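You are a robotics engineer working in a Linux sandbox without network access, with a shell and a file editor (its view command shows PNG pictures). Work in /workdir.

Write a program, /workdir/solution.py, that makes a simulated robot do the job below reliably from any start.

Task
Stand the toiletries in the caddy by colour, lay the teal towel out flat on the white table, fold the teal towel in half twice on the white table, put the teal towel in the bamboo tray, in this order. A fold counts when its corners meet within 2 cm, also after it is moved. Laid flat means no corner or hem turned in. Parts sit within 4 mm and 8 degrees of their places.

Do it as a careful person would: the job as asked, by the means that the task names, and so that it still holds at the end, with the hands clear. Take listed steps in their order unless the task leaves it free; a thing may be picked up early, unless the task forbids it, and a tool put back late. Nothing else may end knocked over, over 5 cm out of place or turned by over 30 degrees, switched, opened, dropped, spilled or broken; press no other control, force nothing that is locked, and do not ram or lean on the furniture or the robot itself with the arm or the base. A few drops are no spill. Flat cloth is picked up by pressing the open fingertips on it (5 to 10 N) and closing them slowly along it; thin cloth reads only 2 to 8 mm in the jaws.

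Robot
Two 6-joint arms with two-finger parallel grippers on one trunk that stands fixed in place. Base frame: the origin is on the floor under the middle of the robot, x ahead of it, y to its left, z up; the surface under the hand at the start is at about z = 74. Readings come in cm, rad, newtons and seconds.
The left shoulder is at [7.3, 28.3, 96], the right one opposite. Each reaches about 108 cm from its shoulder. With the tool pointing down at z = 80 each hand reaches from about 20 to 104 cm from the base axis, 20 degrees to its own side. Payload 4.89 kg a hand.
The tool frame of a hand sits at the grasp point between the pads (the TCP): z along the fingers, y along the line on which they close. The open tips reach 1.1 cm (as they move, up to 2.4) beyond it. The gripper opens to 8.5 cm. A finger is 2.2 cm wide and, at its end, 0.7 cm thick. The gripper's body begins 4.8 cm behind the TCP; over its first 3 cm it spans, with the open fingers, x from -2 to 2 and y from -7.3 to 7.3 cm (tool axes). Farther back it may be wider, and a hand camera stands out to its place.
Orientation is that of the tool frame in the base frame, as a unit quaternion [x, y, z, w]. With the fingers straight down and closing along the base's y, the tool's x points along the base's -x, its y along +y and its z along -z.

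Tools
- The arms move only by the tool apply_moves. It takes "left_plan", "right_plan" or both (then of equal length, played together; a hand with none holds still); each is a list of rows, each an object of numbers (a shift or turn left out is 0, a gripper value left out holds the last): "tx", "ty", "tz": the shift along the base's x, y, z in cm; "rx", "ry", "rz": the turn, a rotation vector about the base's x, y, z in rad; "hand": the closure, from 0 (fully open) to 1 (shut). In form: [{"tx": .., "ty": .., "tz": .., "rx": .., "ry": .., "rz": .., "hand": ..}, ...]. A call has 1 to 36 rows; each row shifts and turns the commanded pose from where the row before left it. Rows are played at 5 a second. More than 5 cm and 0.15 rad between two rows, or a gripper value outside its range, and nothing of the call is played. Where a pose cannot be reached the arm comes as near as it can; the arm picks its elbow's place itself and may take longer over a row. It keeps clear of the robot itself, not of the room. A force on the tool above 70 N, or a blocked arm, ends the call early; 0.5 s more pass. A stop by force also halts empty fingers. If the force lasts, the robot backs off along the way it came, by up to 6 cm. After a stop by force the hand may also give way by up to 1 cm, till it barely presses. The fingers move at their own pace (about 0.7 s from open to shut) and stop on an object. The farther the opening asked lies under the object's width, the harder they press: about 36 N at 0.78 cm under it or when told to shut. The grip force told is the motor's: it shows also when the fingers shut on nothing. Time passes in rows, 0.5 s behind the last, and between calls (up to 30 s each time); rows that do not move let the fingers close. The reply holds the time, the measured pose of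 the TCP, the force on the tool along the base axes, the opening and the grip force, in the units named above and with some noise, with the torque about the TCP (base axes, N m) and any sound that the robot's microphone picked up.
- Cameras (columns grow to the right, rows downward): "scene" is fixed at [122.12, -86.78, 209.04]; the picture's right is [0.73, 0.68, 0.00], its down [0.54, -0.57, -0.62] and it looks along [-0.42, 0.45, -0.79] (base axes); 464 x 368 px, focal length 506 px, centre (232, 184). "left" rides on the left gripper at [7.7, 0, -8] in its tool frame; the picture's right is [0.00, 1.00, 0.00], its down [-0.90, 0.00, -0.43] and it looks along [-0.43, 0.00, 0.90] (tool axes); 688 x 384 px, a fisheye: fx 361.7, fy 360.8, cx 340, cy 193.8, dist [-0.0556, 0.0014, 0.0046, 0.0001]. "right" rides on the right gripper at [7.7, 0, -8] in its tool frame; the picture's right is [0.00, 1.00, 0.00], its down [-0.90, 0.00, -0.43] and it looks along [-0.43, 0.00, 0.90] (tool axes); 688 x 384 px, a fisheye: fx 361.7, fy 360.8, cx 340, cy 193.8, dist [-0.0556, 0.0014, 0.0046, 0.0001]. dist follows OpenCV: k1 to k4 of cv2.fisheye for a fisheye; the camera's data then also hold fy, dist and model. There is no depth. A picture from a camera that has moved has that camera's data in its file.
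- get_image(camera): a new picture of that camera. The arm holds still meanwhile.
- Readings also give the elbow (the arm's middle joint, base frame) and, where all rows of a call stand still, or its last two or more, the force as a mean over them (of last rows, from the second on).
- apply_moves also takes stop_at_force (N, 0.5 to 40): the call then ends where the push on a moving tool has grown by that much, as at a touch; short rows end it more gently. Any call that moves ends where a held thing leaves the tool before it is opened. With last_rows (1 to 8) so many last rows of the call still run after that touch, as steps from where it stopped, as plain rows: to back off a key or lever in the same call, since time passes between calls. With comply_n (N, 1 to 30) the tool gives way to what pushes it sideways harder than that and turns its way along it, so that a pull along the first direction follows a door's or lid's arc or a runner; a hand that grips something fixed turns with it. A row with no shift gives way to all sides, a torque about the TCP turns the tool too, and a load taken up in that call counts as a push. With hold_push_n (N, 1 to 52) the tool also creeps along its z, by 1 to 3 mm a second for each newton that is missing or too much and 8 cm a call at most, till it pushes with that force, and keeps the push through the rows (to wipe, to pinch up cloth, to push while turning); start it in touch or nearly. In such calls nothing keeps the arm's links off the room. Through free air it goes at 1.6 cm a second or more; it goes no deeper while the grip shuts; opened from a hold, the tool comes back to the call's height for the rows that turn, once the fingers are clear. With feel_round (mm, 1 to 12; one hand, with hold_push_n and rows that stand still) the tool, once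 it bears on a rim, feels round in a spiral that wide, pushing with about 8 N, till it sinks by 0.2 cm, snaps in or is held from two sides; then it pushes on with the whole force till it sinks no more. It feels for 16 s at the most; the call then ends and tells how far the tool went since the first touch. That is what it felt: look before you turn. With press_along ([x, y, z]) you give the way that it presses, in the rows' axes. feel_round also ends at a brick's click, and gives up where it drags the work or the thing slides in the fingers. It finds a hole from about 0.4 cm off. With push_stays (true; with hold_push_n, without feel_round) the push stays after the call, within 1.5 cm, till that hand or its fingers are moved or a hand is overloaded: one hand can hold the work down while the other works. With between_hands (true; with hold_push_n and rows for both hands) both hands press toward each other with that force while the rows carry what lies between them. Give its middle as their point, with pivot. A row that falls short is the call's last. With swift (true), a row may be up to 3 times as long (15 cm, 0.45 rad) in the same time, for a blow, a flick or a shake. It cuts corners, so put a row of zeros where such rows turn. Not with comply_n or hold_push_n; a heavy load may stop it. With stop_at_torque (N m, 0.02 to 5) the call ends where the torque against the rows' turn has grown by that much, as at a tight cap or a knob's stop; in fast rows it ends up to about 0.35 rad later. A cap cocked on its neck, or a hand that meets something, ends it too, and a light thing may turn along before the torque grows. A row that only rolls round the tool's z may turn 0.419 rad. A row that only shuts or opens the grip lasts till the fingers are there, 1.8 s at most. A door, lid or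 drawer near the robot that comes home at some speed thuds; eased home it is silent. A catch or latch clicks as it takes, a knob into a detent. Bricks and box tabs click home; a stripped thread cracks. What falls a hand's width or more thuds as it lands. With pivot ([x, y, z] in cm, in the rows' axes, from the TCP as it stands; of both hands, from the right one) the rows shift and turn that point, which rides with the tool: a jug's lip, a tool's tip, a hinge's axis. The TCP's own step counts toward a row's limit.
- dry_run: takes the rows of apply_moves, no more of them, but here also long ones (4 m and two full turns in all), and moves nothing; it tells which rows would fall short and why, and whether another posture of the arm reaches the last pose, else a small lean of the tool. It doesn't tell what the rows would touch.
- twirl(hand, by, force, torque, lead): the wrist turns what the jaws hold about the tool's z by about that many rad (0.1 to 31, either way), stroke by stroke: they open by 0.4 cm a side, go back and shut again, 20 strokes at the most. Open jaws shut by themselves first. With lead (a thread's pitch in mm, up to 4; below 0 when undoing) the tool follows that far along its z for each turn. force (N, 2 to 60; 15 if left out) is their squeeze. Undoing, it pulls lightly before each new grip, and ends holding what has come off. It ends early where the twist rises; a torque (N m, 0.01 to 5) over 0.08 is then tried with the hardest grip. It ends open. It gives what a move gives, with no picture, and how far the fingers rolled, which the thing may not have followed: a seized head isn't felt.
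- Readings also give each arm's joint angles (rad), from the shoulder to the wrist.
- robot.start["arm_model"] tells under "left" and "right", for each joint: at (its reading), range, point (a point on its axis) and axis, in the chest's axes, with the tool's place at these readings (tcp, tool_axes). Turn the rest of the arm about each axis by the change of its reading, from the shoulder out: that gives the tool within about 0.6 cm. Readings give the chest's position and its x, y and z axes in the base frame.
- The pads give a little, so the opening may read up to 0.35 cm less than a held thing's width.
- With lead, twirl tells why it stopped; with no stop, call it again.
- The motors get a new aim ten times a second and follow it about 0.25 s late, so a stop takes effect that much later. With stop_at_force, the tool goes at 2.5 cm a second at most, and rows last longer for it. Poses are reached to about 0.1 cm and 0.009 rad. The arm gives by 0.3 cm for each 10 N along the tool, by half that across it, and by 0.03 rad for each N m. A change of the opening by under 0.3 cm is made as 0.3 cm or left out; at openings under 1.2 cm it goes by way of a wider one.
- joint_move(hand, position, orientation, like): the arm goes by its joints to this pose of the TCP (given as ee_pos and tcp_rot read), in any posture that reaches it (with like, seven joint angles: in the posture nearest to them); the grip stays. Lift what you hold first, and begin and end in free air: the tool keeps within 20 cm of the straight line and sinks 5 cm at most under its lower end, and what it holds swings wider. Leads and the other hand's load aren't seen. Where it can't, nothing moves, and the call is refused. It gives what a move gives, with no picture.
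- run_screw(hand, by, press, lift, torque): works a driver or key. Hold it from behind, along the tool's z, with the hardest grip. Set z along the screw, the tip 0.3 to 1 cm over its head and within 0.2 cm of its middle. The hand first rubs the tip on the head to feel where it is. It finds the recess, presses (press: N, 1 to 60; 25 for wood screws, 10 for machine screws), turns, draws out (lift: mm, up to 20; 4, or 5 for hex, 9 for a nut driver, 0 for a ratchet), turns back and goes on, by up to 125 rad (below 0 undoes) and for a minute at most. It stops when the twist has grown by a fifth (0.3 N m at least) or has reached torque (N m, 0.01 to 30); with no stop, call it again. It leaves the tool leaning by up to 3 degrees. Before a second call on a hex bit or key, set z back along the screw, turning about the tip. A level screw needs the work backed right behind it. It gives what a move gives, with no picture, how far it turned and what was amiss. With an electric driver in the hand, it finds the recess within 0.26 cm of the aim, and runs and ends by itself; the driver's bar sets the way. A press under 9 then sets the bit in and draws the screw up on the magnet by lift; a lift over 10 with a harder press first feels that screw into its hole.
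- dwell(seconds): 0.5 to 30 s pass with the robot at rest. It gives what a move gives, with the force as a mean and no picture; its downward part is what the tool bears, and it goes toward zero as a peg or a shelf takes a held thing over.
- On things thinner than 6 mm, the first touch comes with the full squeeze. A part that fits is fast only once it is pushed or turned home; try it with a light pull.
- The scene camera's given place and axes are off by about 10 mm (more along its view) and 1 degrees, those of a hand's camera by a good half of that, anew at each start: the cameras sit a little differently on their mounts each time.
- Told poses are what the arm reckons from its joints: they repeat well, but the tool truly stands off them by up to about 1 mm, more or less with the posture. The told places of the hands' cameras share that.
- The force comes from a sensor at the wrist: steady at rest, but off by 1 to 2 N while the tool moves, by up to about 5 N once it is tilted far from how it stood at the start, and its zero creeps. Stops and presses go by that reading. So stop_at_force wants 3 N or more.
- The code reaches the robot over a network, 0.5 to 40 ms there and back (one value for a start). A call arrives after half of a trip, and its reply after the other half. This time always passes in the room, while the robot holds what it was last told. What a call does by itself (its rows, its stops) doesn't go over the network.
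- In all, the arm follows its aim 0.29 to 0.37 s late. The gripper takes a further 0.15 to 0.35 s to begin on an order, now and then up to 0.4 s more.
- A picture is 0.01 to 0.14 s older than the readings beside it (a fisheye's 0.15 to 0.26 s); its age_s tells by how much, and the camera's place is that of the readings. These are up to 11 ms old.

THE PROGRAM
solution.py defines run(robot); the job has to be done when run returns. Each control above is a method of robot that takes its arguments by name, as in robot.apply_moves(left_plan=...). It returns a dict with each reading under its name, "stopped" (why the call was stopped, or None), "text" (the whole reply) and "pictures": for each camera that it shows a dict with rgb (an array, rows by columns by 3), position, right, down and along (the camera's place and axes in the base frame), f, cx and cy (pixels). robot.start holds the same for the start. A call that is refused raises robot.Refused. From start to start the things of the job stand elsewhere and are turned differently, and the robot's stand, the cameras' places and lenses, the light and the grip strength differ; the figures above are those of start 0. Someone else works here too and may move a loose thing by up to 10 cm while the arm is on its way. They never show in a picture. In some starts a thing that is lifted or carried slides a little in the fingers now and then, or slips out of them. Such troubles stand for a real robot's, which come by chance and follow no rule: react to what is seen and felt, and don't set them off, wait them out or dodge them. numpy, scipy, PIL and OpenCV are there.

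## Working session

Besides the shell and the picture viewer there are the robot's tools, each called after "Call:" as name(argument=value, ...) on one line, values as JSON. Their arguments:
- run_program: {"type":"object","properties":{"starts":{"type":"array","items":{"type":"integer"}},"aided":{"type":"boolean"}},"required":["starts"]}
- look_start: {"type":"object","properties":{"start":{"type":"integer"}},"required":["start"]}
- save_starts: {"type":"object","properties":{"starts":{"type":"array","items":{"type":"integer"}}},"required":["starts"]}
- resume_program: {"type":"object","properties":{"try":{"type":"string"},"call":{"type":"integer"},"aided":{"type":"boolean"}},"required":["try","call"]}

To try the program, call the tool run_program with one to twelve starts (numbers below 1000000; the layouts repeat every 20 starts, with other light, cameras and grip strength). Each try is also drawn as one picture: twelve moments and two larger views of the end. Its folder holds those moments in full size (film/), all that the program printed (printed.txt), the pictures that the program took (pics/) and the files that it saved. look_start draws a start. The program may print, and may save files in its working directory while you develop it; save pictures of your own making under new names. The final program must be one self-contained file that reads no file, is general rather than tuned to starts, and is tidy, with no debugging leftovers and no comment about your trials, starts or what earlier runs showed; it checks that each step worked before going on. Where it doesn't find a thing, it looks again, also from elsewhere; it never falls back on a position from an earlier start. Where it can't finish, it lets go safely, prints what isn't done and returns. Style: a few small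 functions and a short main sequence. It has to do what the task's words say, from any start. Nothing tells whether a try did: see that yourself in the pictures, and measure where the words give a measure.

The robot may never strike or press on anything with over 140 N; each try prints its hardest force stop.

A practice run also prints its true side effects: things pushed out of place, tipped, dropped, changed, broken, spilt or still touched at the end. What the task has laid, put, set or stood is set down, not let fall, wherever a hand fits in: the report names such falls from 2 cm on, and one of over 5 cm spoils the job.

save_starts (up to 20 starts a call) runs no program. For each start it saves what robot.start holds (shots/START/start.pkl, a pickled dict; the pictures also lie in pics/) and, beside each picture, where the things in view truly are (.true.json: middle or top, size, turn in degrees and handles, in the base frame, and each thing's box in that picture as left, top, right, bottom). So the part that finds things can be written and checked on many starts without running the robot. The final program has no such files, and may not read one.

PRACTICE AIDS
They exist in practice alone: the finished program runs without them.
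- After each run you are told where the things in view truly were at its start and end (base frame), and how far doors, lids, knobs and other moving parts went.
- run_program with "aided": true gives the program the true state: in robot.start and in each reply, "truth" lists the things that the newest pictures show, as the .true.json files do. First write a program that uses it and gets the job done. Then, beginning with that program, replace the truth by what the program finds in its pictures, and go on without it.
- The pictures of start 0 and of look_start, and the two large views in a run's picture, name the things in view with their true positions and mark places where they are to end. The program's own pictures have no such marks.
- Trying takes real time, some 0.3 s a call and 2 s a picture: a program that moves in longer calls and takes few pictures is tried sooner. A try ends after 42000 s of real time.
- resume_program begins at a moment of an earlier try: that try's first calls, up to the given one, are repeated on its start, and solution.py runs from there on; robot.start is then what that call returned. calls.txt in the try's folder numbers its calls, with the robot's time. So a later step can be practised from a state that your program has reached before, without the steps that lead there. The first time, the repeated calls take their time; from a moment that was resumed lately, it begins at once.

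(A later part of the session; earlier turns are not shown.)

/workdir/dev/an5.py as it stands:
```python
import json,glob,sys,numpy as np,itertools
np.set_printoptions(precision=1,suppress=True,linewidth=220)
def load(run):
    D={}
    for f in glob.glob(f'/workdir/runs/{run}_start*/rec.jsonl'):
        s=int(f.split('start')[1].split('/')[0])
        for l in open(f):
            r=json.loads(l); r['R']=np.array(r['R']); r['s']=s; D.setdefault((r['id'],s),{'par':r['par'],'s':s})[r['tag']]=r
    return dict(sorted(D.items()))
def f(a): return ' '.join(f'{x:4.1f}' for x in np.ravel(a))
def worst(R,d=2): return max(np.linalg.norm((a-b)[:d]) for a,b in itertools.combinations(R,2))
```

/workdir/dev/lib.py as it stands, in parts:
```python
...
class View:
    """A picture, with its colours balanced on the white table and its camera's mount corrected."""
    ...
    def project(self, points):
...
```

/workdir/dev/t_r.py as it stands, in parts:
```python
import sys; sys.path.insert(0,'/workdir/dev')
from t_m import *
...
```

```bash
cd /workdir && cat > dev/an6.py <<'E'
import sys; sys.path.insert(0,'/workdir/dev')
from an5 import *
D=load(sys.argv[1]); what=sys.argv[2]
def b1(r): R=r['R']; return f((R[1]-R[0])[:2])+' |'+f((R[3]-R[2])[:2])
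def b2(r): R=r['R']; return f(R[1:,0])+' |'+f(R[1:,1])
for (i,s),d in D.items():
    P=d['par']
    if what=='1' and '1down0' in d:
        print(f"{i:2} s{s} X{P['X']}",'H',b1(d['1hang']),f(d['1hang']['R'][[1,3],2]-d['1hang']['R'][[0,2],2]),*[f"{str(d[t].get('lay','')).replace(' ',''):13}{b1(d[t])}" for t in ('1down0','1down1','1done') if t in d], d.get('1done',{}).get('top'))
    if what=='2' and '2down0' in d:
        Q=P['Q2']; print(f"{i:2} s{s} X{P['X']} o{Q['opening']:3} f{Q['force']:2} i{Q['inset']} st{Q['stretch']}",f(d['2hang']['w']).ljust(9),'H',b2(d['2hang']),'|',f(d['2hang']['R'][:,2]),*[f"{str(d[t].get('lay','')).replace(' ',''):13}{b2(d[t])}" for t in ('2down0','2down1','2done') if t in d])
E
python dev/an6.py 014 1
```

```text
 0 s20 X1 H  2.3  0.6 | 2.3 -0.1  0.3  0.4 [0,0,5]       0.8  0.2 | 0.8  0.1 [1.1,0,5]     0.6  0.1 | 0.6  0.0               0.6  0.1 | 0.6  0.0 77.6
 1 s21 X1 H  0.4  1.1 | 2.1  1.0  0.7  0.6 [1.1,0.71,5]  0.9  0.8 | 1.1  0.9 [1.1,0.7,5]   0.4  0.7 | 0.6  1.0               0.5  0.8 | 0.6  1.1 77.0
 2 s22 X1 H  1.2  0.4 | 2.6  0.6  0.6  0.7 [0.7,0,3]     0.6  0.2 | 1.1  0.7 [1.1,0.7,3]   0.4 -0.0 | 0.6  0.4               0.4 -0.0 | 0.6  0.4 76.6
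 3 s23 X1 H  0.8 -1.2 | 1.4 -0.8  1.4  0.5 [0.7,0.5,5]   0.8 -0.8 | 1.3 -1.1 [1.1,0.7,5]  -0.4 -1.1 | 0.9 -1.2              -0.4 -1.1 | 0.9 -1.2 75.6
 4 s24 X0 H  1.4 -0.2 | 1.8 -0.9  0.4  1.3 [1.1,0.7,8]   1.2 -0.5 | 0.7 -0.6 [1.1,0.7,5]   1.1 -0.4 | 0.5 -0.5               1.1 -0.3 | 0.5 -0.5 76.7
 5 s25 X1 H  0.5  0.2 | 2.9  0.0  0.5  0.1 [0.7,0,3]     1.2  0.1 | 1.6  0.2 [1.1,0.7,3]   0.5  0.1 | 0.9  0.2               0.5  0.1 | 0.9  0.2 76.6
 6 s26 X1 H  2.4 -0.1 | 3.4 -0.4  0.3  0.3 [0,0,5]       0.7 -0.1 | 0.9 -0.5 [1.1,0,5]     0.4 -0.1 | 0.7 -0.4               0.4 -0.1 | 0.7 -0.4 76.9
 8 s28 X0 H  2.0  0.7 | 0.7  0.3  0.6  0.4 [0.7,0,3]     1.3  0.4 | 1.4  0.4 [1.1,0.7,5]   1.0  0.2 | 0.8  0.2               1.0  0.2 | 0.7  0.2 76.8
 9 s29 X1 H  1.4  0.1 | 2.0  0.3  0.5  0.6 [1.1,0.7,8]   0.5 -0.0 | 0.7  0.4 [1.1,0.7,5]   0.3 -0.1 | 0.5  0.3               0.3 -0.1 | 0.5  0.3 77.1
10 s30 X1 H  1.0 -0.7 | 1.1 -1.3  0.5  1.0 [1.35,0.7,3]  0.8 -0.9 | 0.7 -0.9 [1.1,0.7,5]   0.8 -0.8 | 0.2 -1.1               0.8 -0.8 | 0.2 -1.1 77.3
11 s31 X1 H  1.1  0.8 | 3.0  0.2  1.3  0.1 [0.7,0.5,5]   0.7  0.7 | 1.2  0.6 [1.1,0,5]    -0.6  1.1 | 0.5  0.9              -0.6  1.1 | 0.5  0.9 76.8
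12 s20 X1 H  3.1 -0.4 | 1.7 -0.2  0.1  0.3 [1.1,0.7,8]   0.7 -0.2 | 1.1 -0.2 [1.1,0.7,5]   0.6 -0.2 | 0.7 -0.4               0.5 -0.2 | 0.7 -0.4 76.5
13 s21 X1 H  1.9 -0.1 | 0.5 -0.1  0.3  0.7 [0.7,0,3]     1.3 -0.1 | 0.8  0.1 [1.1,0.7,3]   0.6 -0.2 | 0.1  0.1               0.6 -0.2 | 0.0  0.1 76.7
14 s22 X1 H  2.6  0.6 | 0.4  1.0  0.2  1.3 [1.1,0.71,5]  1.4  0.7 | 0.8  0.5 [1.1,0,5]     1.2  0.8 | 0.7  0.6               1.2  0.8 | 0.8  0.6 77.1
15 s23 X1 H  1.0  0.2 | 1.4  0.1  1.2  0.4 [1.35,0.7,5]  0.6  0.3 | 1.7  0.3 [1.1,0,5]     0.7  0.2 | 1.5  0.4               0.7  0.2 | 1.6  0.3 77.1
16 s24 X0 H  1.9 -0.3 | 2.3  0.7  0.4  0.3 [0.7,0.5,5]   0.8 -0.2 | 1.2  0.0 [1.1,0,5]     0.8 -0.1 | 0.8  0.0               0.7 -0.1 | 0.8  0.0 77.6
17 s25 X0 H  0.9  0.0 | 1.8  0.1  0.7  0.4 [1.1,0.7,8]   0.7 -0.0 | 1.3 -0.2 [1.1,0,5]     0.5  0.1 | 1.0 -0.2               0.4  0.1 | 0.9 -0.2 77.9
18 s26 X1 H  0.9  0.9 | 1.3  1.0  1.3  0.7 [1.35,0.7,5]  0.1  0.8 | 0.9  1.1 [1.1,0.7,3]  -0.5  0.7 | 0.3  1.0              -0.6  0.7 | 0.3  1.0 76.2
19 s27 X1 H  4.2 -0.4 | 2.0 -0.3  0.6  0.5 [0.7,0,3]     0.4 -0.5 | 1.0 -0.1 [1.1,0.7,3]   0.2 -0.6 | 0.5 -0.1               0.3 -0.6 | 0.5 -0.1 75.4
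20 s28 X0 H  1.1  0.7 | 2.1 -0.0  1.3  0.3 [1.1,0.71,5]  0.6  0.5 | 1.2  0.1 [1.1,0.7,5]   0.3  0.4 | 1.0  0.2               0.3  0.4 | 1.0  0.1 76.8
21 s29 X1 H  2.3 -0.1 | 0.9 -0.1  0.1  0.7 [1.35,0.7,5]  0.7 -0.3 | 0.0 -0.1 [1.1,0.7,3]   0.7 -0.4 |-0.2 -0.2               0.6 -0.4 |-0.2 -0.2 76.0
22 s30 X1 H  0.2 -1.3 | 1.4 -1.0  0.6  0.4 [0.7,0,3]     0.8 -1.0 | 0.9 -0.9 [1.1,0,5]    -0.0 -1.3 | 1.0 -1.0              -0.0 -1.3 | 1.0 -1.1 76.9
24 s20 X0 H  1.6  0.7 | 1.8  0.6  1.2  0.4 [0.7,0.5,5]   0.1  0.6 | 1.6  0.7 [1.1,0,5]     0.2  0.4 | 0.9  0.5               0.2  0.4 | 0.9  0.5 76.8
25 s21 X1 H  1.3  0.1 | 2.1  0.2  0.6  0.5 [1.1,0.71,5]  0.8  0.1 | 1.1  0.3 [1.1,0.7,3]   0.0  0.1 | 0.2  0.3               0.0  0.1 | 0.3  0.2 75.3
26 s22 X1 H  0.5  0.3 | 2.3 -0.1  0.5  0.3 [1.35,0.7,3]  1.2 -0.2 | 1.1  0.0 [1.1,0,5]     1.0 -0.1 | 1.2  0.1               1.0 -0.1 | 1.2  0.1 77.0
27 s23 X1 H  1.7  0.8 | 1.4  0.7  0.4  0.6 [0,0,5]       0.7  0.8 | 0.5  0.7 [1.1,0.7,5]   0.4  0.7 | 0.5  0.5               0.4  0.7 | 0.5  0.5 76.6
28 s24 X1 H  1.9  0.3 | 3.4 -0.1  0.5  0.4 [1.1,0.71,5]  0.6  0.3 | 0.7 -0.1 [1.1,0.7,3]   0.1  0.3 | 0.4 -0.1              -0.0  0.2 | 0.3 -0.1 78.1
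29 s25 X1 H  0.4  0.5 | 2.7  0.5  0.4  1.1 [0.7,0.5,5]   1.3  0.2 | 1.2  0.2 [1.1,0.7,5]   0.7  0.8 |-0.7  0.6               0.8  0.8 |-0.7  0.6 76.6
30 s26 X0 H  1.1 -0.2 | 0.5 -0.1  0.5  0.6 [1.1,0.71,5]  0.9 -0.1 | 1.2 -0.2 [1.1,0.7,3]   0.8 -0.2 | 1.3 -0.2               0.8 -0.2 | 1.3 -0.2 77.1
31 s27 X1 H  2.4 -0.1 | 1.4 -0.1  1.1  0.7 [1.1,0.71,5]  1.3 -0.2 | 1.5 -0.3 [1.1,0.7,3]   0.5  0.1 |-0.2 -0.1               0.5  0.1 |-0.2 -0.1 75.1
32 s28 X1 H  1.9  0.2 | 3.0  0.2  0.5  0.4 [1.1,0.71,5]  0.8  0.3 | 0.4  0.1 [1.1,0,5]     0.4  0.2 | 0.3 -0.1               0.4  0.2 | 0.3 -0.1 76.2
35 s31 X0 H  1.4  0.1 | 1.2 -0.1  0.6  0.3 [0.7,0.5,5]   0.8  0.1 | 1.5  0.1 [1.1,0,5]     0.6  0.0 | 1.2 -0.0               0.6  0.0 | 1.3  0.1 76.7
```

```bash
cd /workdir && python dev/an6.py 014 2
```

```text
 0 s20 X1 o  6 f 7 i2.4 st1  0.8  0.8 H  0.9  1.6  2.0 |-0.4 -1.0  1.0 |  2.4  2.2  2.6  6.6 [1.1,0.7,8]   1.1  2.0 -1.3 |-0.4 -1.0  1.0 [1.1,0.7,5]   1.2  2.0 -2.1 |-0.3 -0.9  1.3               1.2  2.0 -2.0 |-0.3 -0.9  1.4
 1 s21 X1 o7.5 f11 i2.4 st0  0.8  0.8 H  0.7  5.8  6.3 |-0.2  0.1  0.2 |  3.2  3.6  5.1  8.1 [1.1,0.71,5]  1.1  2.0 -0.4 |-0.3 -0.2  0.3 [1.1,0.7,3]   1.5  3.0  0.4 |-0.2 -0.7  0.4               1.5  3.0  0.4 |-0.3 -0.7  0.4
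 2 s22 X1 o  6 f11 i2.4 st1  0.9  0.8 H  1.3  4.7  5.5 |-0.4 -2.2 -1.5 |  3.5  3.4  2.7  4.8 [1.1,0.71,5]  0.9  3.0  1.6 |-0.6 -2.3 -1.5 [1.1,0.7,5]   1.4  3.2  1.8 |-0.6 -2.4 -1.5               1.4  3.2  1.8 |-0.7 -2.4 -1.6
 3 s23 X1 o  6 f 7 i2.4 st0  0.8  0.9 H  0.5  3.1  4.2 | 0.3 -0.4  0.6 |  3.4  3.6  2.5  5.6 [1.1,0.71,5]  0.8  2.4  0.5 | 0.5 -0.0  0.9 [1.1,0.71,5]  1.6  3.7  0.6 | 0.6  0.1  1.0               1.6  3.6  0.7 | 0.6  0.1  1.1
 4 s24 X0 o7.5 f 7 i1.8 st0  0.8      H  2.1  6.2  6.6 | 0.2  1.1  1.2 |  1.8  2.2  3.5  4.8 [0.7,0,3]     1.4  3.1  2.6 |-1.2 -1.1 -0.8 [1.1,0.7,3]   2.1  3.3  1.5 |-1.4 -1.1 -0.8               2.1  3.3  1.6 |-1.5 -1.1 -0.8
 5 s25 X1 o  6 f 7 i1.8 st1  0.8  0.8 H  0.4  2.6  3.2 |-0.5 -0.7  1.4 |  2.2  1.8  2.1  6.2 [0.7,0,3]     2.2  2.6  0.6 |-0.6 -0.6  1.2 [1.1,0.7,3]   1.7  2.3 -0.3 |-0.6 -0.7  1.2               1.8  2.4 -0.3 |-0.6 -0.7  1.3
 6 s26 X1 o7.5 f 7 i1.8 st1  0.8  0.9 H  2.1  5.1  5.9 |-0.3 -0.8  0.6 |  2.8  2.7  0.7  6.1 [1.1,0.71,5]  1.2  5.2  0.5 |-0.6 -1.3  0.8 [1.1,0.7,3]   0.7  5.7  0.8 |-0.5 -0.9  1.0               0.7  5.7  0.8 |-0.5 -0.9  1.0
 8 s28 X0 o7.5 f11 i2.4 st1  1.0      H  0.6  2.1  3.3 | 0.2  2.2  3.6 |  1.6  1.7  3.7  5.1 [0.7,0.5,5]   0.9 -0.0  0.1 | 0.3  1.9  3.0 [1.1,0,5]     0.7 -0.4 -1.6 | 0.8  1.9  3.4               0.8 -0.3 -1.4 | 0.8  1.9  3.5
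 9 s29 X1 o  6 f11 i2.4 st0  0.4  0.9 H  0.3  2.2  2.9 |-1.3 -1.2  1.2 |  2.4  0.3  0.3  4.4 [0.7,0.5,5]   4.7  5.4 -0.8 |-1.9 -2.0  1.8 [1.1,0,5]     7.6  8.0 -0.2 |-5.4 -5.7  1.0               7.6  8.0 -0.2 |-5.4 -5.7  0.9
10 s30 X1 o  6 f11 i1.8 st0  0.8  0.4 H -8.8  1.4  3.1 |-11.1 -7.1 -1.6 |  2.0  0.3  0.8  3.1 [1.1,0.71,5] -5.7  5.4 -0.3 |-11.2 -9.1 -0.6 [1.1,0.7,5]  -6.0  7.3 -0.3 |-11.3 -10.6 -0.6              -5.9  7.3 -0.3 |-11.4 -10.6 -0.6
11 s31 X1 o  6 f 7 i2.4 st1  0.8  0.4 H  2.2  3.2  4.2 |-0.4 -1.7 -1.1 |  4.0  2.1  2.1  4.2 [0.7,0.5,5]   2.6  4.2  3.3 |-0.7 -1.4 -1.2 [1.1,0,5]     3.8  4.3  3.3 |-0.6 -1.4 -1.2               3.7  4.3  3.2 |-0.8 -1.7 -1.4
12 s20 X1 o  6 f11 i1.8 st1  0.7  0.7 H  1.5  3.8  4.0 |-0.6 -0.1  1.0 |  2.1  1.7  1.8  3.9 [1.1,0.71,5]  1.2  2.5  1.4 |-0.8 -0.1  0.8 [1.1,0.7,5]   2.0  2.7  1.6 |-0.7  0.1  1.0               2.0  2.7  1.6 |-0.6  0.2  1.1
13 s21 X1 o7.5 f11 i1.8 st1  0.8  0.8 H  1.7  2.6  2.9 |-0.3 -1.4 -1.0 |  2.7  2.6  3.1  5.1 [1.35,0.7,3]  1.4  2.1  1.2 |-0.3 -1.3 -0.6 [1.1,0.7,3]   3.9  3.4  2.0 |-1.2 -1.4 -0.6               4.0  3.4  2.2 |-1.3 -1.4 -0.7
14 s22 X1 o  6 f 7 i2.4 st1  0.8  0.6 H  1.4  3.9  3.7 |-1.3  0.1  1.0 |  2.0  0.3  4.0  6.0 [0,0,5]       4.4  1.2  0.7 |-1.4  0.4  0.9 [1.1,0.7,3]   1.9  1.1 -0.6 |-1.3  0.6  1.4               2.0  1.1 -0.5 |-1.2  0.6  1.4
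15 s23 X1 o  6 f 7 i2.4 st1  0.9  0.8 H  0.6  2.4  3.5 |-1.3 -2.3 -0.2 |  2.6  2.0  1.9  5.2 [1.1,0.71,5]  1.5  2.1  0.1 |-1.8 -2.6 -0.5 [1.1,0,5]     2.2  2.8  0.9 |-1.7 -2.5 -0.5               2.1  2.7  1.0 |-1.8 -2.7 -0.3
16 s24 X0 o7.5 f 7 i2.4 st0  0.8      H  2.6  3.8  5.5 | 0.8  1.6  2.8 |  2.2  1.0  3.8  5.4 [1.1,0.7,8]   3.8  1.8  1.1 |-0.9 -0.2  1.3 [1.1,0,5]     3.0  0.9 -0.2 | 0.3  0.8  2.2               3.0  1.0 -0.3 | 0.4  0.9  2.4
17 s25 X0 o7.5 f 7 i1.8 st0  0.8      H  2.6  5.8  7.3 | 1.4 -3.8 -1.4 |  2.2  2.4  1.5  4.2 [0,0,5]       1.3  4.0  2.4 |-0.6 -5.8 -3.1 [1.1,0.7,3]   2.6  7.3  3.5 | 1.3 -4.3 -0.2               2.6  7.3  3.6 | 1.3 -4.3 -0.2
18 s26 X1 o7.5 f11 i2.4 st0  0.9  0.8 H  0.8  3.9  3.9 | 0.2 -1.9 -0.2 |  2.7  2.8  0.8  5.6 [0.7,0,3]     2.1  6.1  2.2 |-0.0 -1.6 -0.2 [1.1,0.7,3]   1.4  5.4  0.9 | 0.2 -2.1 -0.4               1.4  5.5  1.0 | 0.2 -2.1 -0.4
19 s27 X1 o7.5 f11 i2.4 st1  0.8  1.0 H  1.5  2.4  4.8 |-0.0 -1.0  0.0 |  2.8  2.5  2.7  6.2 [0.7,0.5,5]   2.7  3.7  2.2 |-0.1 -1.2  0.2 [1.1,0.7,5]   2.0  3.1  0.6 |-0.2 -1.3 -0.4               2.1  3.2  0.7 |-0.2 -1.3 -0.3
20 s28 X0 o  6 f11 i1.8 st0  0.9      H  0.8  2.5  3.8 |-0.3 -1.1 -0.8 |  3.0  3.2  3.5  5.3 [1.35,0.7,5]  1.1  1.6  0.9 |-0.5 -1.5 -1.2 [1.1,0.7,3]   0.3  0.7 -0.3 | 0.1 -0.8 -0.4               0.3  0.7 -0.3 | 0.1 -0.8 -0.4
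21 s29 X1 o7.5 f11 i2.4 st1  0.9  0.9 H  1.5  4.3  5.2 | 0.2  0.0 -0.4 |  2.7  2.5  3.4  5.8 [1.1,0.71,5]  2.6  3.0  1.3 |-0.5 -0.7 -0.6 [1.1,0.7,5]   3.2  3.5  1.8 |-0.3  0.0  0.1               3.2  3.5  1.8 |-0.3  0.0  0.1
22 s30 X1 o  6 f 7 i2.4 st0  0.7  0.8 H  0.6  3.1  4.9 |-0.8 -1.1  0.5 |  2.4  2.5  2.4  7.4 [1.1,0.71,5]  1.1  2.0 -2.1 |-0.7 -0.9  1.0 [1.1,0.71,5]  1.8  2.6 -1.9 |-0.9 -1.1  1.5
24 s20 X0 o  6 f11 i2.4 st0  0.8      H  3.2  6.1  6.7 |-0.3 -1.8 -0.8 |  3.2  3.0  0.5  3.3 [0.7,0.5,5]   2.3  6.5  4.5 |-2.3 -4.4 -3.0 [1.1,0.7,3]   1.9  5.5  3.2 |-2.2 -4.4 -3.0               1.9  5.6  3.2 |-2.2 -4.3 -3.1
25 s21 X1 o  6 f 7 i1.8 st1  0.7  0.7 H  1.0  4.7  5.3 | 0.1 -0.1  1.1 |  2.0  1.7  2.3  6.0 [1.1,0.71,5]  2.0  2.8 -0.3 | 0.1 -0.0  1.3 [1.1,0.71,5]  1.8  2.5 -0.6 | 0.4  0.1  1.5               1.9  2.5 -0.5 | 0.3  0.1  1.5
26 s22 X1 o7.5 f 7 i2.4 st1  1.0  0.9 H  0.4  3.1  4.3 |-0.8 -1.1  0.2 |  2.9  2.9  2.9  5.0 [1.35,0.7,5]  1.1  2.0  0.8 |-1.0 -1.4  0.1 [1.1,0.7,5]   1.0  2.0  0.3 |-0.8 -1.4  0.1               1.0  2.1  0.4 |-0.8 -1.5  0.1
27 s23 X1 o  6 f 7 i1.8 st1  0.8  0.8 H  0.7  4.3  4.4 |-0.8 -3.0 -1.4 |  3.6  3.7  0.4  4.2 [1.1,0.71,5]  1.6  6.0  2.9 |-0.7 -2.8 -1.3 [1.1,0.71,5]  2.2  6.6  3.5 |-0.6 -2.9 -1.4               2.3  6.6  3.6 |-0.6 -3.0 -1.3
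28 s24 X1 o  6 f11 i1.8 st0  0.8      H  0.9  3.1  4.3 |-0.4  0.6  3.1 |  1.1  0.6  0.8  5.4 [0.7,0,3]     2.6  3.3  0.0 |-0.6 -0.7  2.3 [1.1,0.7,5]   2.7  3.3 -0.8 |-0.7 -1.3  2.0               2.7  3.2 -0.7 |-0.7 -1.4  1.9
29 s25 X1 o7.5 f11 i1.8 st1  0.8  0.8 H -1.6  2.7  3.9 |-2.4  0.3  0.2 |  2.8  0.4  3.2  5.3 [1.1,0.71,5]  4.4  1.6  0.1 |-2.0  0.3  0.3 [1.1,0,5]     4.1  1.9  0.3 |-1.9  0.4  0.4               4.1  2.0  0.5 |-1.9  0.5  0.5
30 s26 X0 o7.5 f11 i2.4 st0  0.9      H  2.9  6.1  6.9 | 0.6  1.2  1.7 |  2.0  2.0  2.8  3.9 [0,0,5]       2.1  3.7  3.6 |-1.7 -1.8 -1.3 [1.1,0.7,5]   3.3  4.0  2.6 |-2.3 -2.1 -1.5               3.3  4.0  2.6 |-2.3 -2.1 -1.5
31 s27 X1 o  6 f 7 i1.8 st1  0.7  0.7 H  2.0  3.4  3.9 | 0.0 -0.1 -0.2 |  2.1  1.7  2.0  4.5 [1.1,0.71,5]  2.4  3.0  1.0 |-0.1 -0.2  0.2 [1.1,0.7,3]   2.2  2.6  0.3 | 0.1 -0.5  0.4               2.2  2.7  0.3 | 0.1 -0.5  0.4
32 s28 X1 o  6 f 7 i2.4 st0  0.8  0.8 H  1.3  3.4  4.3 |-0.3 -1.2 -1.0 |  3.6  1.8  2.0  4.1 [1.1,0.7,8]   4.8  5.2  4.2 | 1.7  1.0  0.9 [1.1,0.7,5]   3.7  4.3  2.6 |-0.3 -1.0 -1.0               3.8  4.4  2.7 |-0.3 -1.1 -1.0
35 s31 X0 o7.5 f 7 i1.8 st0  0.9      H  0.7  2.8  4.6 | 0.5 -0.7  0.8 |  2.3  2.8  4.0  6.3 [0,0,5]       0.7  0.5  0.4 | 0.4 -1.1  0.7 [1.1,0.7,3]   0.2 -0.3 -1.3 | 1.1 -1.5  1.0               0.1 -0.4 -1.4 | 1.2 -1.5  1.1
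```

```bash
cd /workdir && cat >> dev/an6.py <<'E'
    if what=='3' and '3done' in d:
        b=d['3before']['R']
        print(f"{i:2} s{s} X{P['X']} {P['grip3']} ov{P['over']} sm{P['smooth3']}",f(d['3before']['turns']),f(d['3in']['w']),'B',b2(d['3before']),*[f" {t[1:4]} {f((d[t]['R']-b)[1:,0])} |{f((d[t]['R']-b)[1:,1])}" for t in ('3pinched','3runin','3done')], d['3done']['box'])
E
python dev/an6.py 014 3; grep -h "TROUBLE\|wall\|Error" runs/014_start*/log.txt | head -40; ls runs/014_start22 | head -70 | tr '\n' ' '
```

```text
 0 s20 X1 [3, 6] ov81 sm1  1.2  0.3  0.9 B  1.2  2.0 -2.0 |-0.3 -0.9  1.4  pin -0.2 -0.2 -1.3 |-0.1 -0.1 -0.4  run -0.2  0.0 -1.2 | 0.0  0.2 -1.4  don -0.7 -1.0 -1.6 | 0.2  0.6 -0.3 [16.5, 18.5, 16.5, 18.5]
 1 s21 X1 [4, 7.5] ov81 sm0 -0.2  0.4  1.5 B  1.5  3.0  0.4 |-0.3 -0.7  0.4  pin  0.1  0.2 -0.4 | 0.2  0.4 -0.0  run -0.0  0.0 -0.2 |-0.1 -0.2 -0.0  don -0.5 -0.4 -1.1 | 0.4  0.9  1.8 [16.2, 16.2, 16.2, 16.2]
 2 s22 X1 [3, 6] ov79.5 sm0 -0.2  0.5  1.1 B  1.4  3.2  1.8 |-0.7 -2.5 -1.6  pin  0.1  0.2 -0.3 | 0.2  0.5  0.2  run  0.1  0.3 -0.1 | 0.3  0.3  0.1  don -0.2 -0.7 -1.2 | 0.5  1.2  1.1 [16.4, 12.1, 16.1, 15.6]
 3 s23 X1 [4, 7.5] ov79.5 sm0 -0.2  0.7  1.9 B  1.6  3.6  0.8 | 0.6  0.0  1.1  pin  0.0  0.2  0.0 | 0.2  0.4  0.2  run -0.0  0.3  0.2 | 0.3  0.8  0.4  don -0.6 -2.1 -2.4 | 1.1  4.0  4.0 [17.4, 15.8, 17.4, 15.8]
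 4 s24 X0 [3, 6] ov81 sm1  0.9 -2.0  1.2 B  2.2  3.3  1.6 |-1.4 -1.0 -0.8  pin  0.2 -0.0  0.0 | 0.1  0.1  0.0  run -0.5 -0.6 -0.6 |-0.2 -0.3 -0.1  don -1.1 -1.3 -1.7 | 0.3  0.3  0.5 [21.8, 14.1, 21.8, 14.1]
 5 s25 X1 [2, 4.6] ov81 sm1 -0.4  0.4  0.8 B  1.8  2.4 -0.3 |-0.6 -0.8  1.3  pin -0.1 -0.3 -1.2 | 0.2  0.2 -0.1  run  0.0 -0.2 -0.8 | 0.3  0.2 -0.2  don -0.2 -0.7 -1.7 | 0.8  0.5  0.4 [16.2, 20.6, 16.2, 20.6]
 6 s26 X1 [4, 7.5] ov81 sm1 -0.3  0.6  1.6 B  0.7  5.6  0.8 |-0.5 -1.0  1.0  pin -0.1 -0.4 -0.5 |-0.1  0.0 -0.2  run -0.2 -0.5 -0.2 |-0.1  0.0 -0.2  don -0.5 -1.6 -0.8 |-1.3 -0.8 -0.8 [19.3, 16.5, 19.3, 16.5]
 8 s28 X0 [3, 6] ov81 sm1  0.6 -1.9  0.9 B  0.8 -0.3 -1.4 | 0.8  1.9  3.4  pin -0.1 -0.5 -0.9 |-0.1  0.0 -0.1  run -0.0 -0.2 -0.5 |-0.3  0.1  0.4  don -0.4 -1.2 -2.0 |-0.5 -0.7 -0.6 [16.1, 21.2, 16.1, 21.2]
 9 s29 X1 [4, 7.5] ov81 sm1  0.5  0.6  1.1 B  7.1  7.5 -0.1 |-6.1 -6.4  0.9  pin  1.7  1.5 -0.6 | 1.6  1.7 -0.4  run  2.6  2.6 -0.8 | 5.1  5.3 -0.2  don  1.1  0.5 -1.0 | 2.3  3.4  0.9 [20.1, 17.4, 20.1, 17.4]
10 s30 X1 [4, 7.5] ov79.5 sm0 -0.5  0.8  1.0 B -6.1  7.1 -0.4 |-11.3 -10.7 -0.6  pin  2.5  2.5  0.1 | 1.1 -0.1 -0.3  run  3.1  2.1 -0.1 | 3.4 -0.6 -0.7  don 10.8 -3.0 -1.6 | 8.4  7.4  1.5 [17.6, 18.8, 17.6, 18.8]
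11 s31 X1 [2, 4.6] ov81 sm1  0.0  0.2  0.8 B  3.8  4.4  3.4 |-0.5 -1.3 -1.1  pin  0.0  0.0 -0.0 | 0.5  0.6  0.3  run -0.1 -0.1 -0.1 |-0.0 -0.1 -0.3  don -1.0 -1.4 -1.5 | 0.1  0.1  0.4 [16.2, 17.9, 16.2, 17.9]
12 s20 X1 [3, 6] ov79.5 sm1  0.3 -0.1  1.4 B  2.0  2.7  1.6 |-0.5  0.4  1.2  pin  0.0 -0.1 -0.3 | 0.2  0.2 -0.0  run  0.1 -0.0 -0.2 | 0.0 -0.2 -0.3  don -0.4 -1.0 -1.7 | 0.0  0.2  0.7 [16.6, 18.2, 16.6, 18.2]
13 s21 X1 [4, 7.5] ov79.5 sm1 -2.2  0.4  0.8 B  4.0  3.4  2.2 |-1.3 -1.5 -0.7  pin  0.1  0.1 -0.4 | 0.7  0.7  0.2  run -0.1 -0.0 -0.5 | 0.6  0.6 -0.7  don -2.6 -3.6 -4.2 | 0.9  2.1  1.0 [18.8, 16.9, 18.8, 16.9]
14 s22 X1 [3, 6] ov81 sm0 -1.4 -0.1  0.8 B  2.0  1.1 -0.5 |-1.2  0.6  1.4  pin  2.5 -0.3 -1.2 | 0.3  0.2 -0.3  run  1.9 -0.2 -1.0 |-1.4 -0.5 -0.7  don  0.7 -1.5 -2.2 |-0.3  0.0 -0.7 [18.0, 18.5, 18.0, 18.5]
15 s23 X1 [3, 6] ov79.5 sm1 -0.5  0.6  1.4 B  2.3  3.0  1.0 |-1.5 -2.3 -0.2  pin  0.4  0.3 -0.1 | 0.2  0.3  0.1  run  0.3  0.2 -0.0 | 0.0  0.1  0.1  don -0.7 -1.4 -2.2 |-0.1  1.0  2.0 [15.7, 21.0, 15.7, 21.0]
16 s24 X0 [4, 7.5] ov81 sm1  1.6 -2.0  1.2 B  3.0  1.0 -0.1 | 0.1  0.8  2.4  pin -0.0 -0.5 -0.8 | 0.2  0.1 -0.0  run -0.1 -0.8 -1.2 | 0.5  0.0 -0.5  don -0.5 -1.6 -1.6 |-0.1 -0.7 -1.2 [14.6, 22.6, 14.6, 22.6]
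18 s26 X1 [2, 4.6] ov81 sm0 -0.2  0.1  0.8 B  1.4  5.5  1.0 | 0.2 -2.1 -0.4  pin  0.0  0.1 -0.2 | 0.1  0.2 -0.1  run -0.0  0.2 -0.2 | 0.2  0.7 -0.1  don  0.2 -0.9 -1.2 | 0.4 -0.3  0.7 [17.3, 18.3, 17.3, 18.3]
19 s27 X1 [2, 4.6] ov81 sm1 -0.1  1.1  0.7 B  2.1  3.2  0.7 |-0.1 -1.2 -0.3  pin -0.1 -0.2 -0.7 | 0.2  0.2  0.0  run -0.2  0.0 -0.6 | 0.8  1.1 -0.1  don -1.0 -1.2 -2.0 | 1.1  1.1  0.4 [19.8, 16.7, 19.8, 16.7]
20 s28 X0 [3, 6] ov79.5 sm0 -0.3 -2.1  1.6 B  0.3  0.7 -0.3 | 0.1 -0.8 -0.4  pin  0.2  0.4  0.5 |-0.1 -0.2 -0.5  run  0.2  0.7  0.9 |-0.1 -0.1 -0.7  don  0.1  0.2  0.2 |-0.2 -0.3 -0.5 [20.8, 14.6, 20.8, 14.6]
21 s29 X1 [2, 4.6] ov79.5 sm0 -0.1  0.3  0.6 B  3.2  3.5  1.8 |-0.4 -0.1  0.0  pin -0.0 -0.3 -0.6 | 0.2  0.0  0.1  run -0.1 -0.2 -0.5 | 0.2 -0.1 -0.0  don -0.7 -1.3 -2.0 | 1.2  1.0  1.2 [15.7, 20.3, 15.7, 20.3]
25 s21 X1 [3, 6] ov79.5 sm0 -0.3  0.5  1.2 B  1.9  2.5 -0.5 | 0.3  0.0  1.5  pin -0.1 -0.3 -0.6 | 0.2  0.3 -0.2  run -0.2 -0.3 -0.4 | 0.3  0.3 -0.2  don -1.4 -1.8 -1.9 | 0.8  0.8  1.4 [16.8, 16.3, 16.8, 16.3]
26 s22 X1 [4, 7.5] ov81 sm0 -1.9  0.1  1.3 B  1.1  2.2  0.4 |-0.7 -1.4  0.1  pin  0.0 -0.1 -0.2 | 0.0  0.3  0.2  run  0.0 -0.2 -0.3 |-0.1  0.2  0.6  don -0.3 -1.0 -1.2 |-0.4  0.8  1.3 [16.0, 17.1, 16.0, 17.1]
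27 s23 X1 [2, 4.6] ov79.5 sm1 -0.3  0.6  0.9 B  2.4  6.7  3.6 |-0.6 -2.8 -1.2  pin  0.2  0.5 -0.1 | 0.2  0.6  0.4  run  0.2  0.6  0.1 | 0.3  0.5  0.4  don -0.8 -1.3 -2.1 | 1.1  1.9  2.2 [18.4, 19.1, 18.4, 19.1]
28 s24 X1 [2, 4.6] ov79.5 sm1 -1.5  1.0  0.4 B  2.6  3.1 -0.5 |-1.0 -1.7  1.9  pin  0.1  0.1 -0.5 | 0.2  0.4 -0.1  run  0.1 -0.1 -0.8 |-0.1  0.1 -0.1  don -0.0 -0.2 -1.8 | 0.4  0.6 -0.4 [15.1, 17.7, 15.1, 17.7]
29 s25 X1 [4, 7.5] ov79.5 sm0 -0.2  0.5  1.6 B  4.2  2.0  0.4 |-1.8  0.6  0.5  pin  0.2 -0.5 -1.1 | 0.5  0.1 -0.0  run  0.1 -0.5 -1.0 | 0.6  0.1 -0.0  don -1.0 -1.5 -1.7 | 0.3  0.6  1.2 [17.0, 15.8, 17.0, 15.8]
30 s26 X0 [2, 4.6] ov81 sm1 -0.1 -2.1  0.6 B  3.4  4.1  2.6 |-2.1 -1.9 -1.4  pin -0.0 -0.1 -0.5 |-0.1 -0.2  0.2  run -0.4 -0.6 -1.5 |-0.3 -0.4  0.4  don -0.7 -0.6 -3.1 | 0.1  0.2  0.9 [22.4, 14.5, 22.4, 14.5]
31 s27 X1 [2, 4.6] ov79.5 sm0  0.0  1.2  1.0 B  2.1  2.8  0.3 | 0.2 -0.3  0.4  pin  0.1  0.0 -0.2 | 0.1  0.2 -0.2  run -0.2 -0.1 -0.1 | 0.8  1.1 -0.3  don -1.3 -2.0 -2.7 | 0.5  1.4  1.7 [16.4, 17.6, 16.4, 17.6]
32 s28 X1 [2, 4.6] ov79.5 sm0 -1.6  0.2  0.7 B  3.8  4.4  2.7 |-0.3 -1.1 -1.0  pin -0.1 -0.3 -1.0 | 0.1  0.1 -0.2  run -0.1 -0.3 -0.9 |-0.4 -0.6 -0.8  don -1.1 -1.3 -2.2 |-1.0 -1.3 -1.3 [16.6, 20.4, 16.6, 20.4]
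35 s31 X0 [2, 4.6] ov79.5 sm1  1.8 -2.0  0.4 B  0.1 -0.5 -1.4 | 1.2 -1.5  1.1  pin  0.0  0.0 -0.1 |-0.1  0.0  0.1  run  0.3 -0.1  0.1 |-0.6 -0.5 -0.2  don  0.2  0.9 -0.7 |-0.9 -1.4 -0.8 [15.2, 21.3, 15.2, 21.3]
907/1539 wall 3725
322/490 TROUBLE the yellow toiletry is not to be seen
402/593 TROUBLE the yellow toiletry is not to be seen
482/696 TROUBLE the yellow toiletry is not to be seen
494/713 TROUBLE the yellow toiletry would not go into the caddy
1223/2007 wall 4306
1022/1719 wall 4056
1081/1862 wall 4681
1058/1752 wall 4187
875/1534 wall 3400
900/1574 wall 3768
931/1642 wall 4090
1125/1742 wall 4159
1047/1764 wall 4115
IndexError: index 0 is out of bounds for axis 0 with size 0
680/1149 wall 2601
827/1478 wall 3673
calls.txt film film.png log.txt o_14_1.npy o_14_2.npy o_14_3.npy o_26_1.npy o_26_2.npy o_26_3.npy o_2_1.npy o_2_2.npy o_2_3.npy pics printed.txt rec.jsonl solution.py v_14_1close0.pkz v_14_1down0.pkz v_14_1down1.pkz v_14_1hang.pkz v_14_2close0.pkz v_14_2close1.pkz v_14_2down0.pkz v_14_2down1.pkz v_14_2hang.pkz v_14_3close0.pkz v_14_3close1.pkz v_14_3in.pkz v_14_3pinched.pkz v_14_3runin.pkz v_26_1close0.pkz v_26_1down0.pkz v_26_1down1.pkz v_26_1hang.pkz v_26_2close0.pkz v_26_2close1.pkz v_26_2down0.pkz v_26_2down1.pkz v_26_2hang.pkz v_26_3close0.pkz v_26_3close1.pkz v_26_3in.pkz v_26_3pinched.pkz v_26_3runin.pkz v_2_1close0.pkz v_2_1down0.pkz v_2_1down1.pkz v_2_1hang.pkz v_2_2close0.pkz v_2_2close1.pkz v_2_2down0.pkz v_2_2down1.pkz v_2_2hang.pkz v_2_3close0.pkz v_2_3close1.pkz v_2_3in.pkz v_2_3pinched.pkz v_2_3runin.pkz 
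```

```bash
cd /workdir && cat > dev/vw.py <<'E'
import sys,gzip,pickle,glob,numpy as np,cv2
sys.path.insert(0,'/workdir/dev')
import lib
run=sys.argv[1]; out=[]
for a in sys.argv[2:]:
    p=glob.glob(f'/workdir/runs/{run}_start*/v_{a}.pkz')[0]; d=pickle.load(gzip.open(p)); v=lib.View(d['pic'],d['mount'])
    im=np.ascontiguousarray(d['pic']['rgb'][...,::-1])
    for k,c in enumerate(v.project(d['C'])): cv2.circle(im,tuple(int(x) for x in c),3,[(0,0,255),(0,200,255),(0,255,0),(255,0,255)][k],1)
    cv2.putText(im,a,(50,20),0,.6,(0,0,255),2); out.append(im)
while len(out)%2: out.append(out[0]*0)
cv2.imwrite('/workdir/dev/m.png',np.vstack([np.hstack(out[i:i+2]) for i in range(0,len(out),2)]))
E
python dev/vw.py 014 26_1close0 26_2hang 26_2close0 26_2close1 31_1close0 31_2close0
```

```text
(no output)
```

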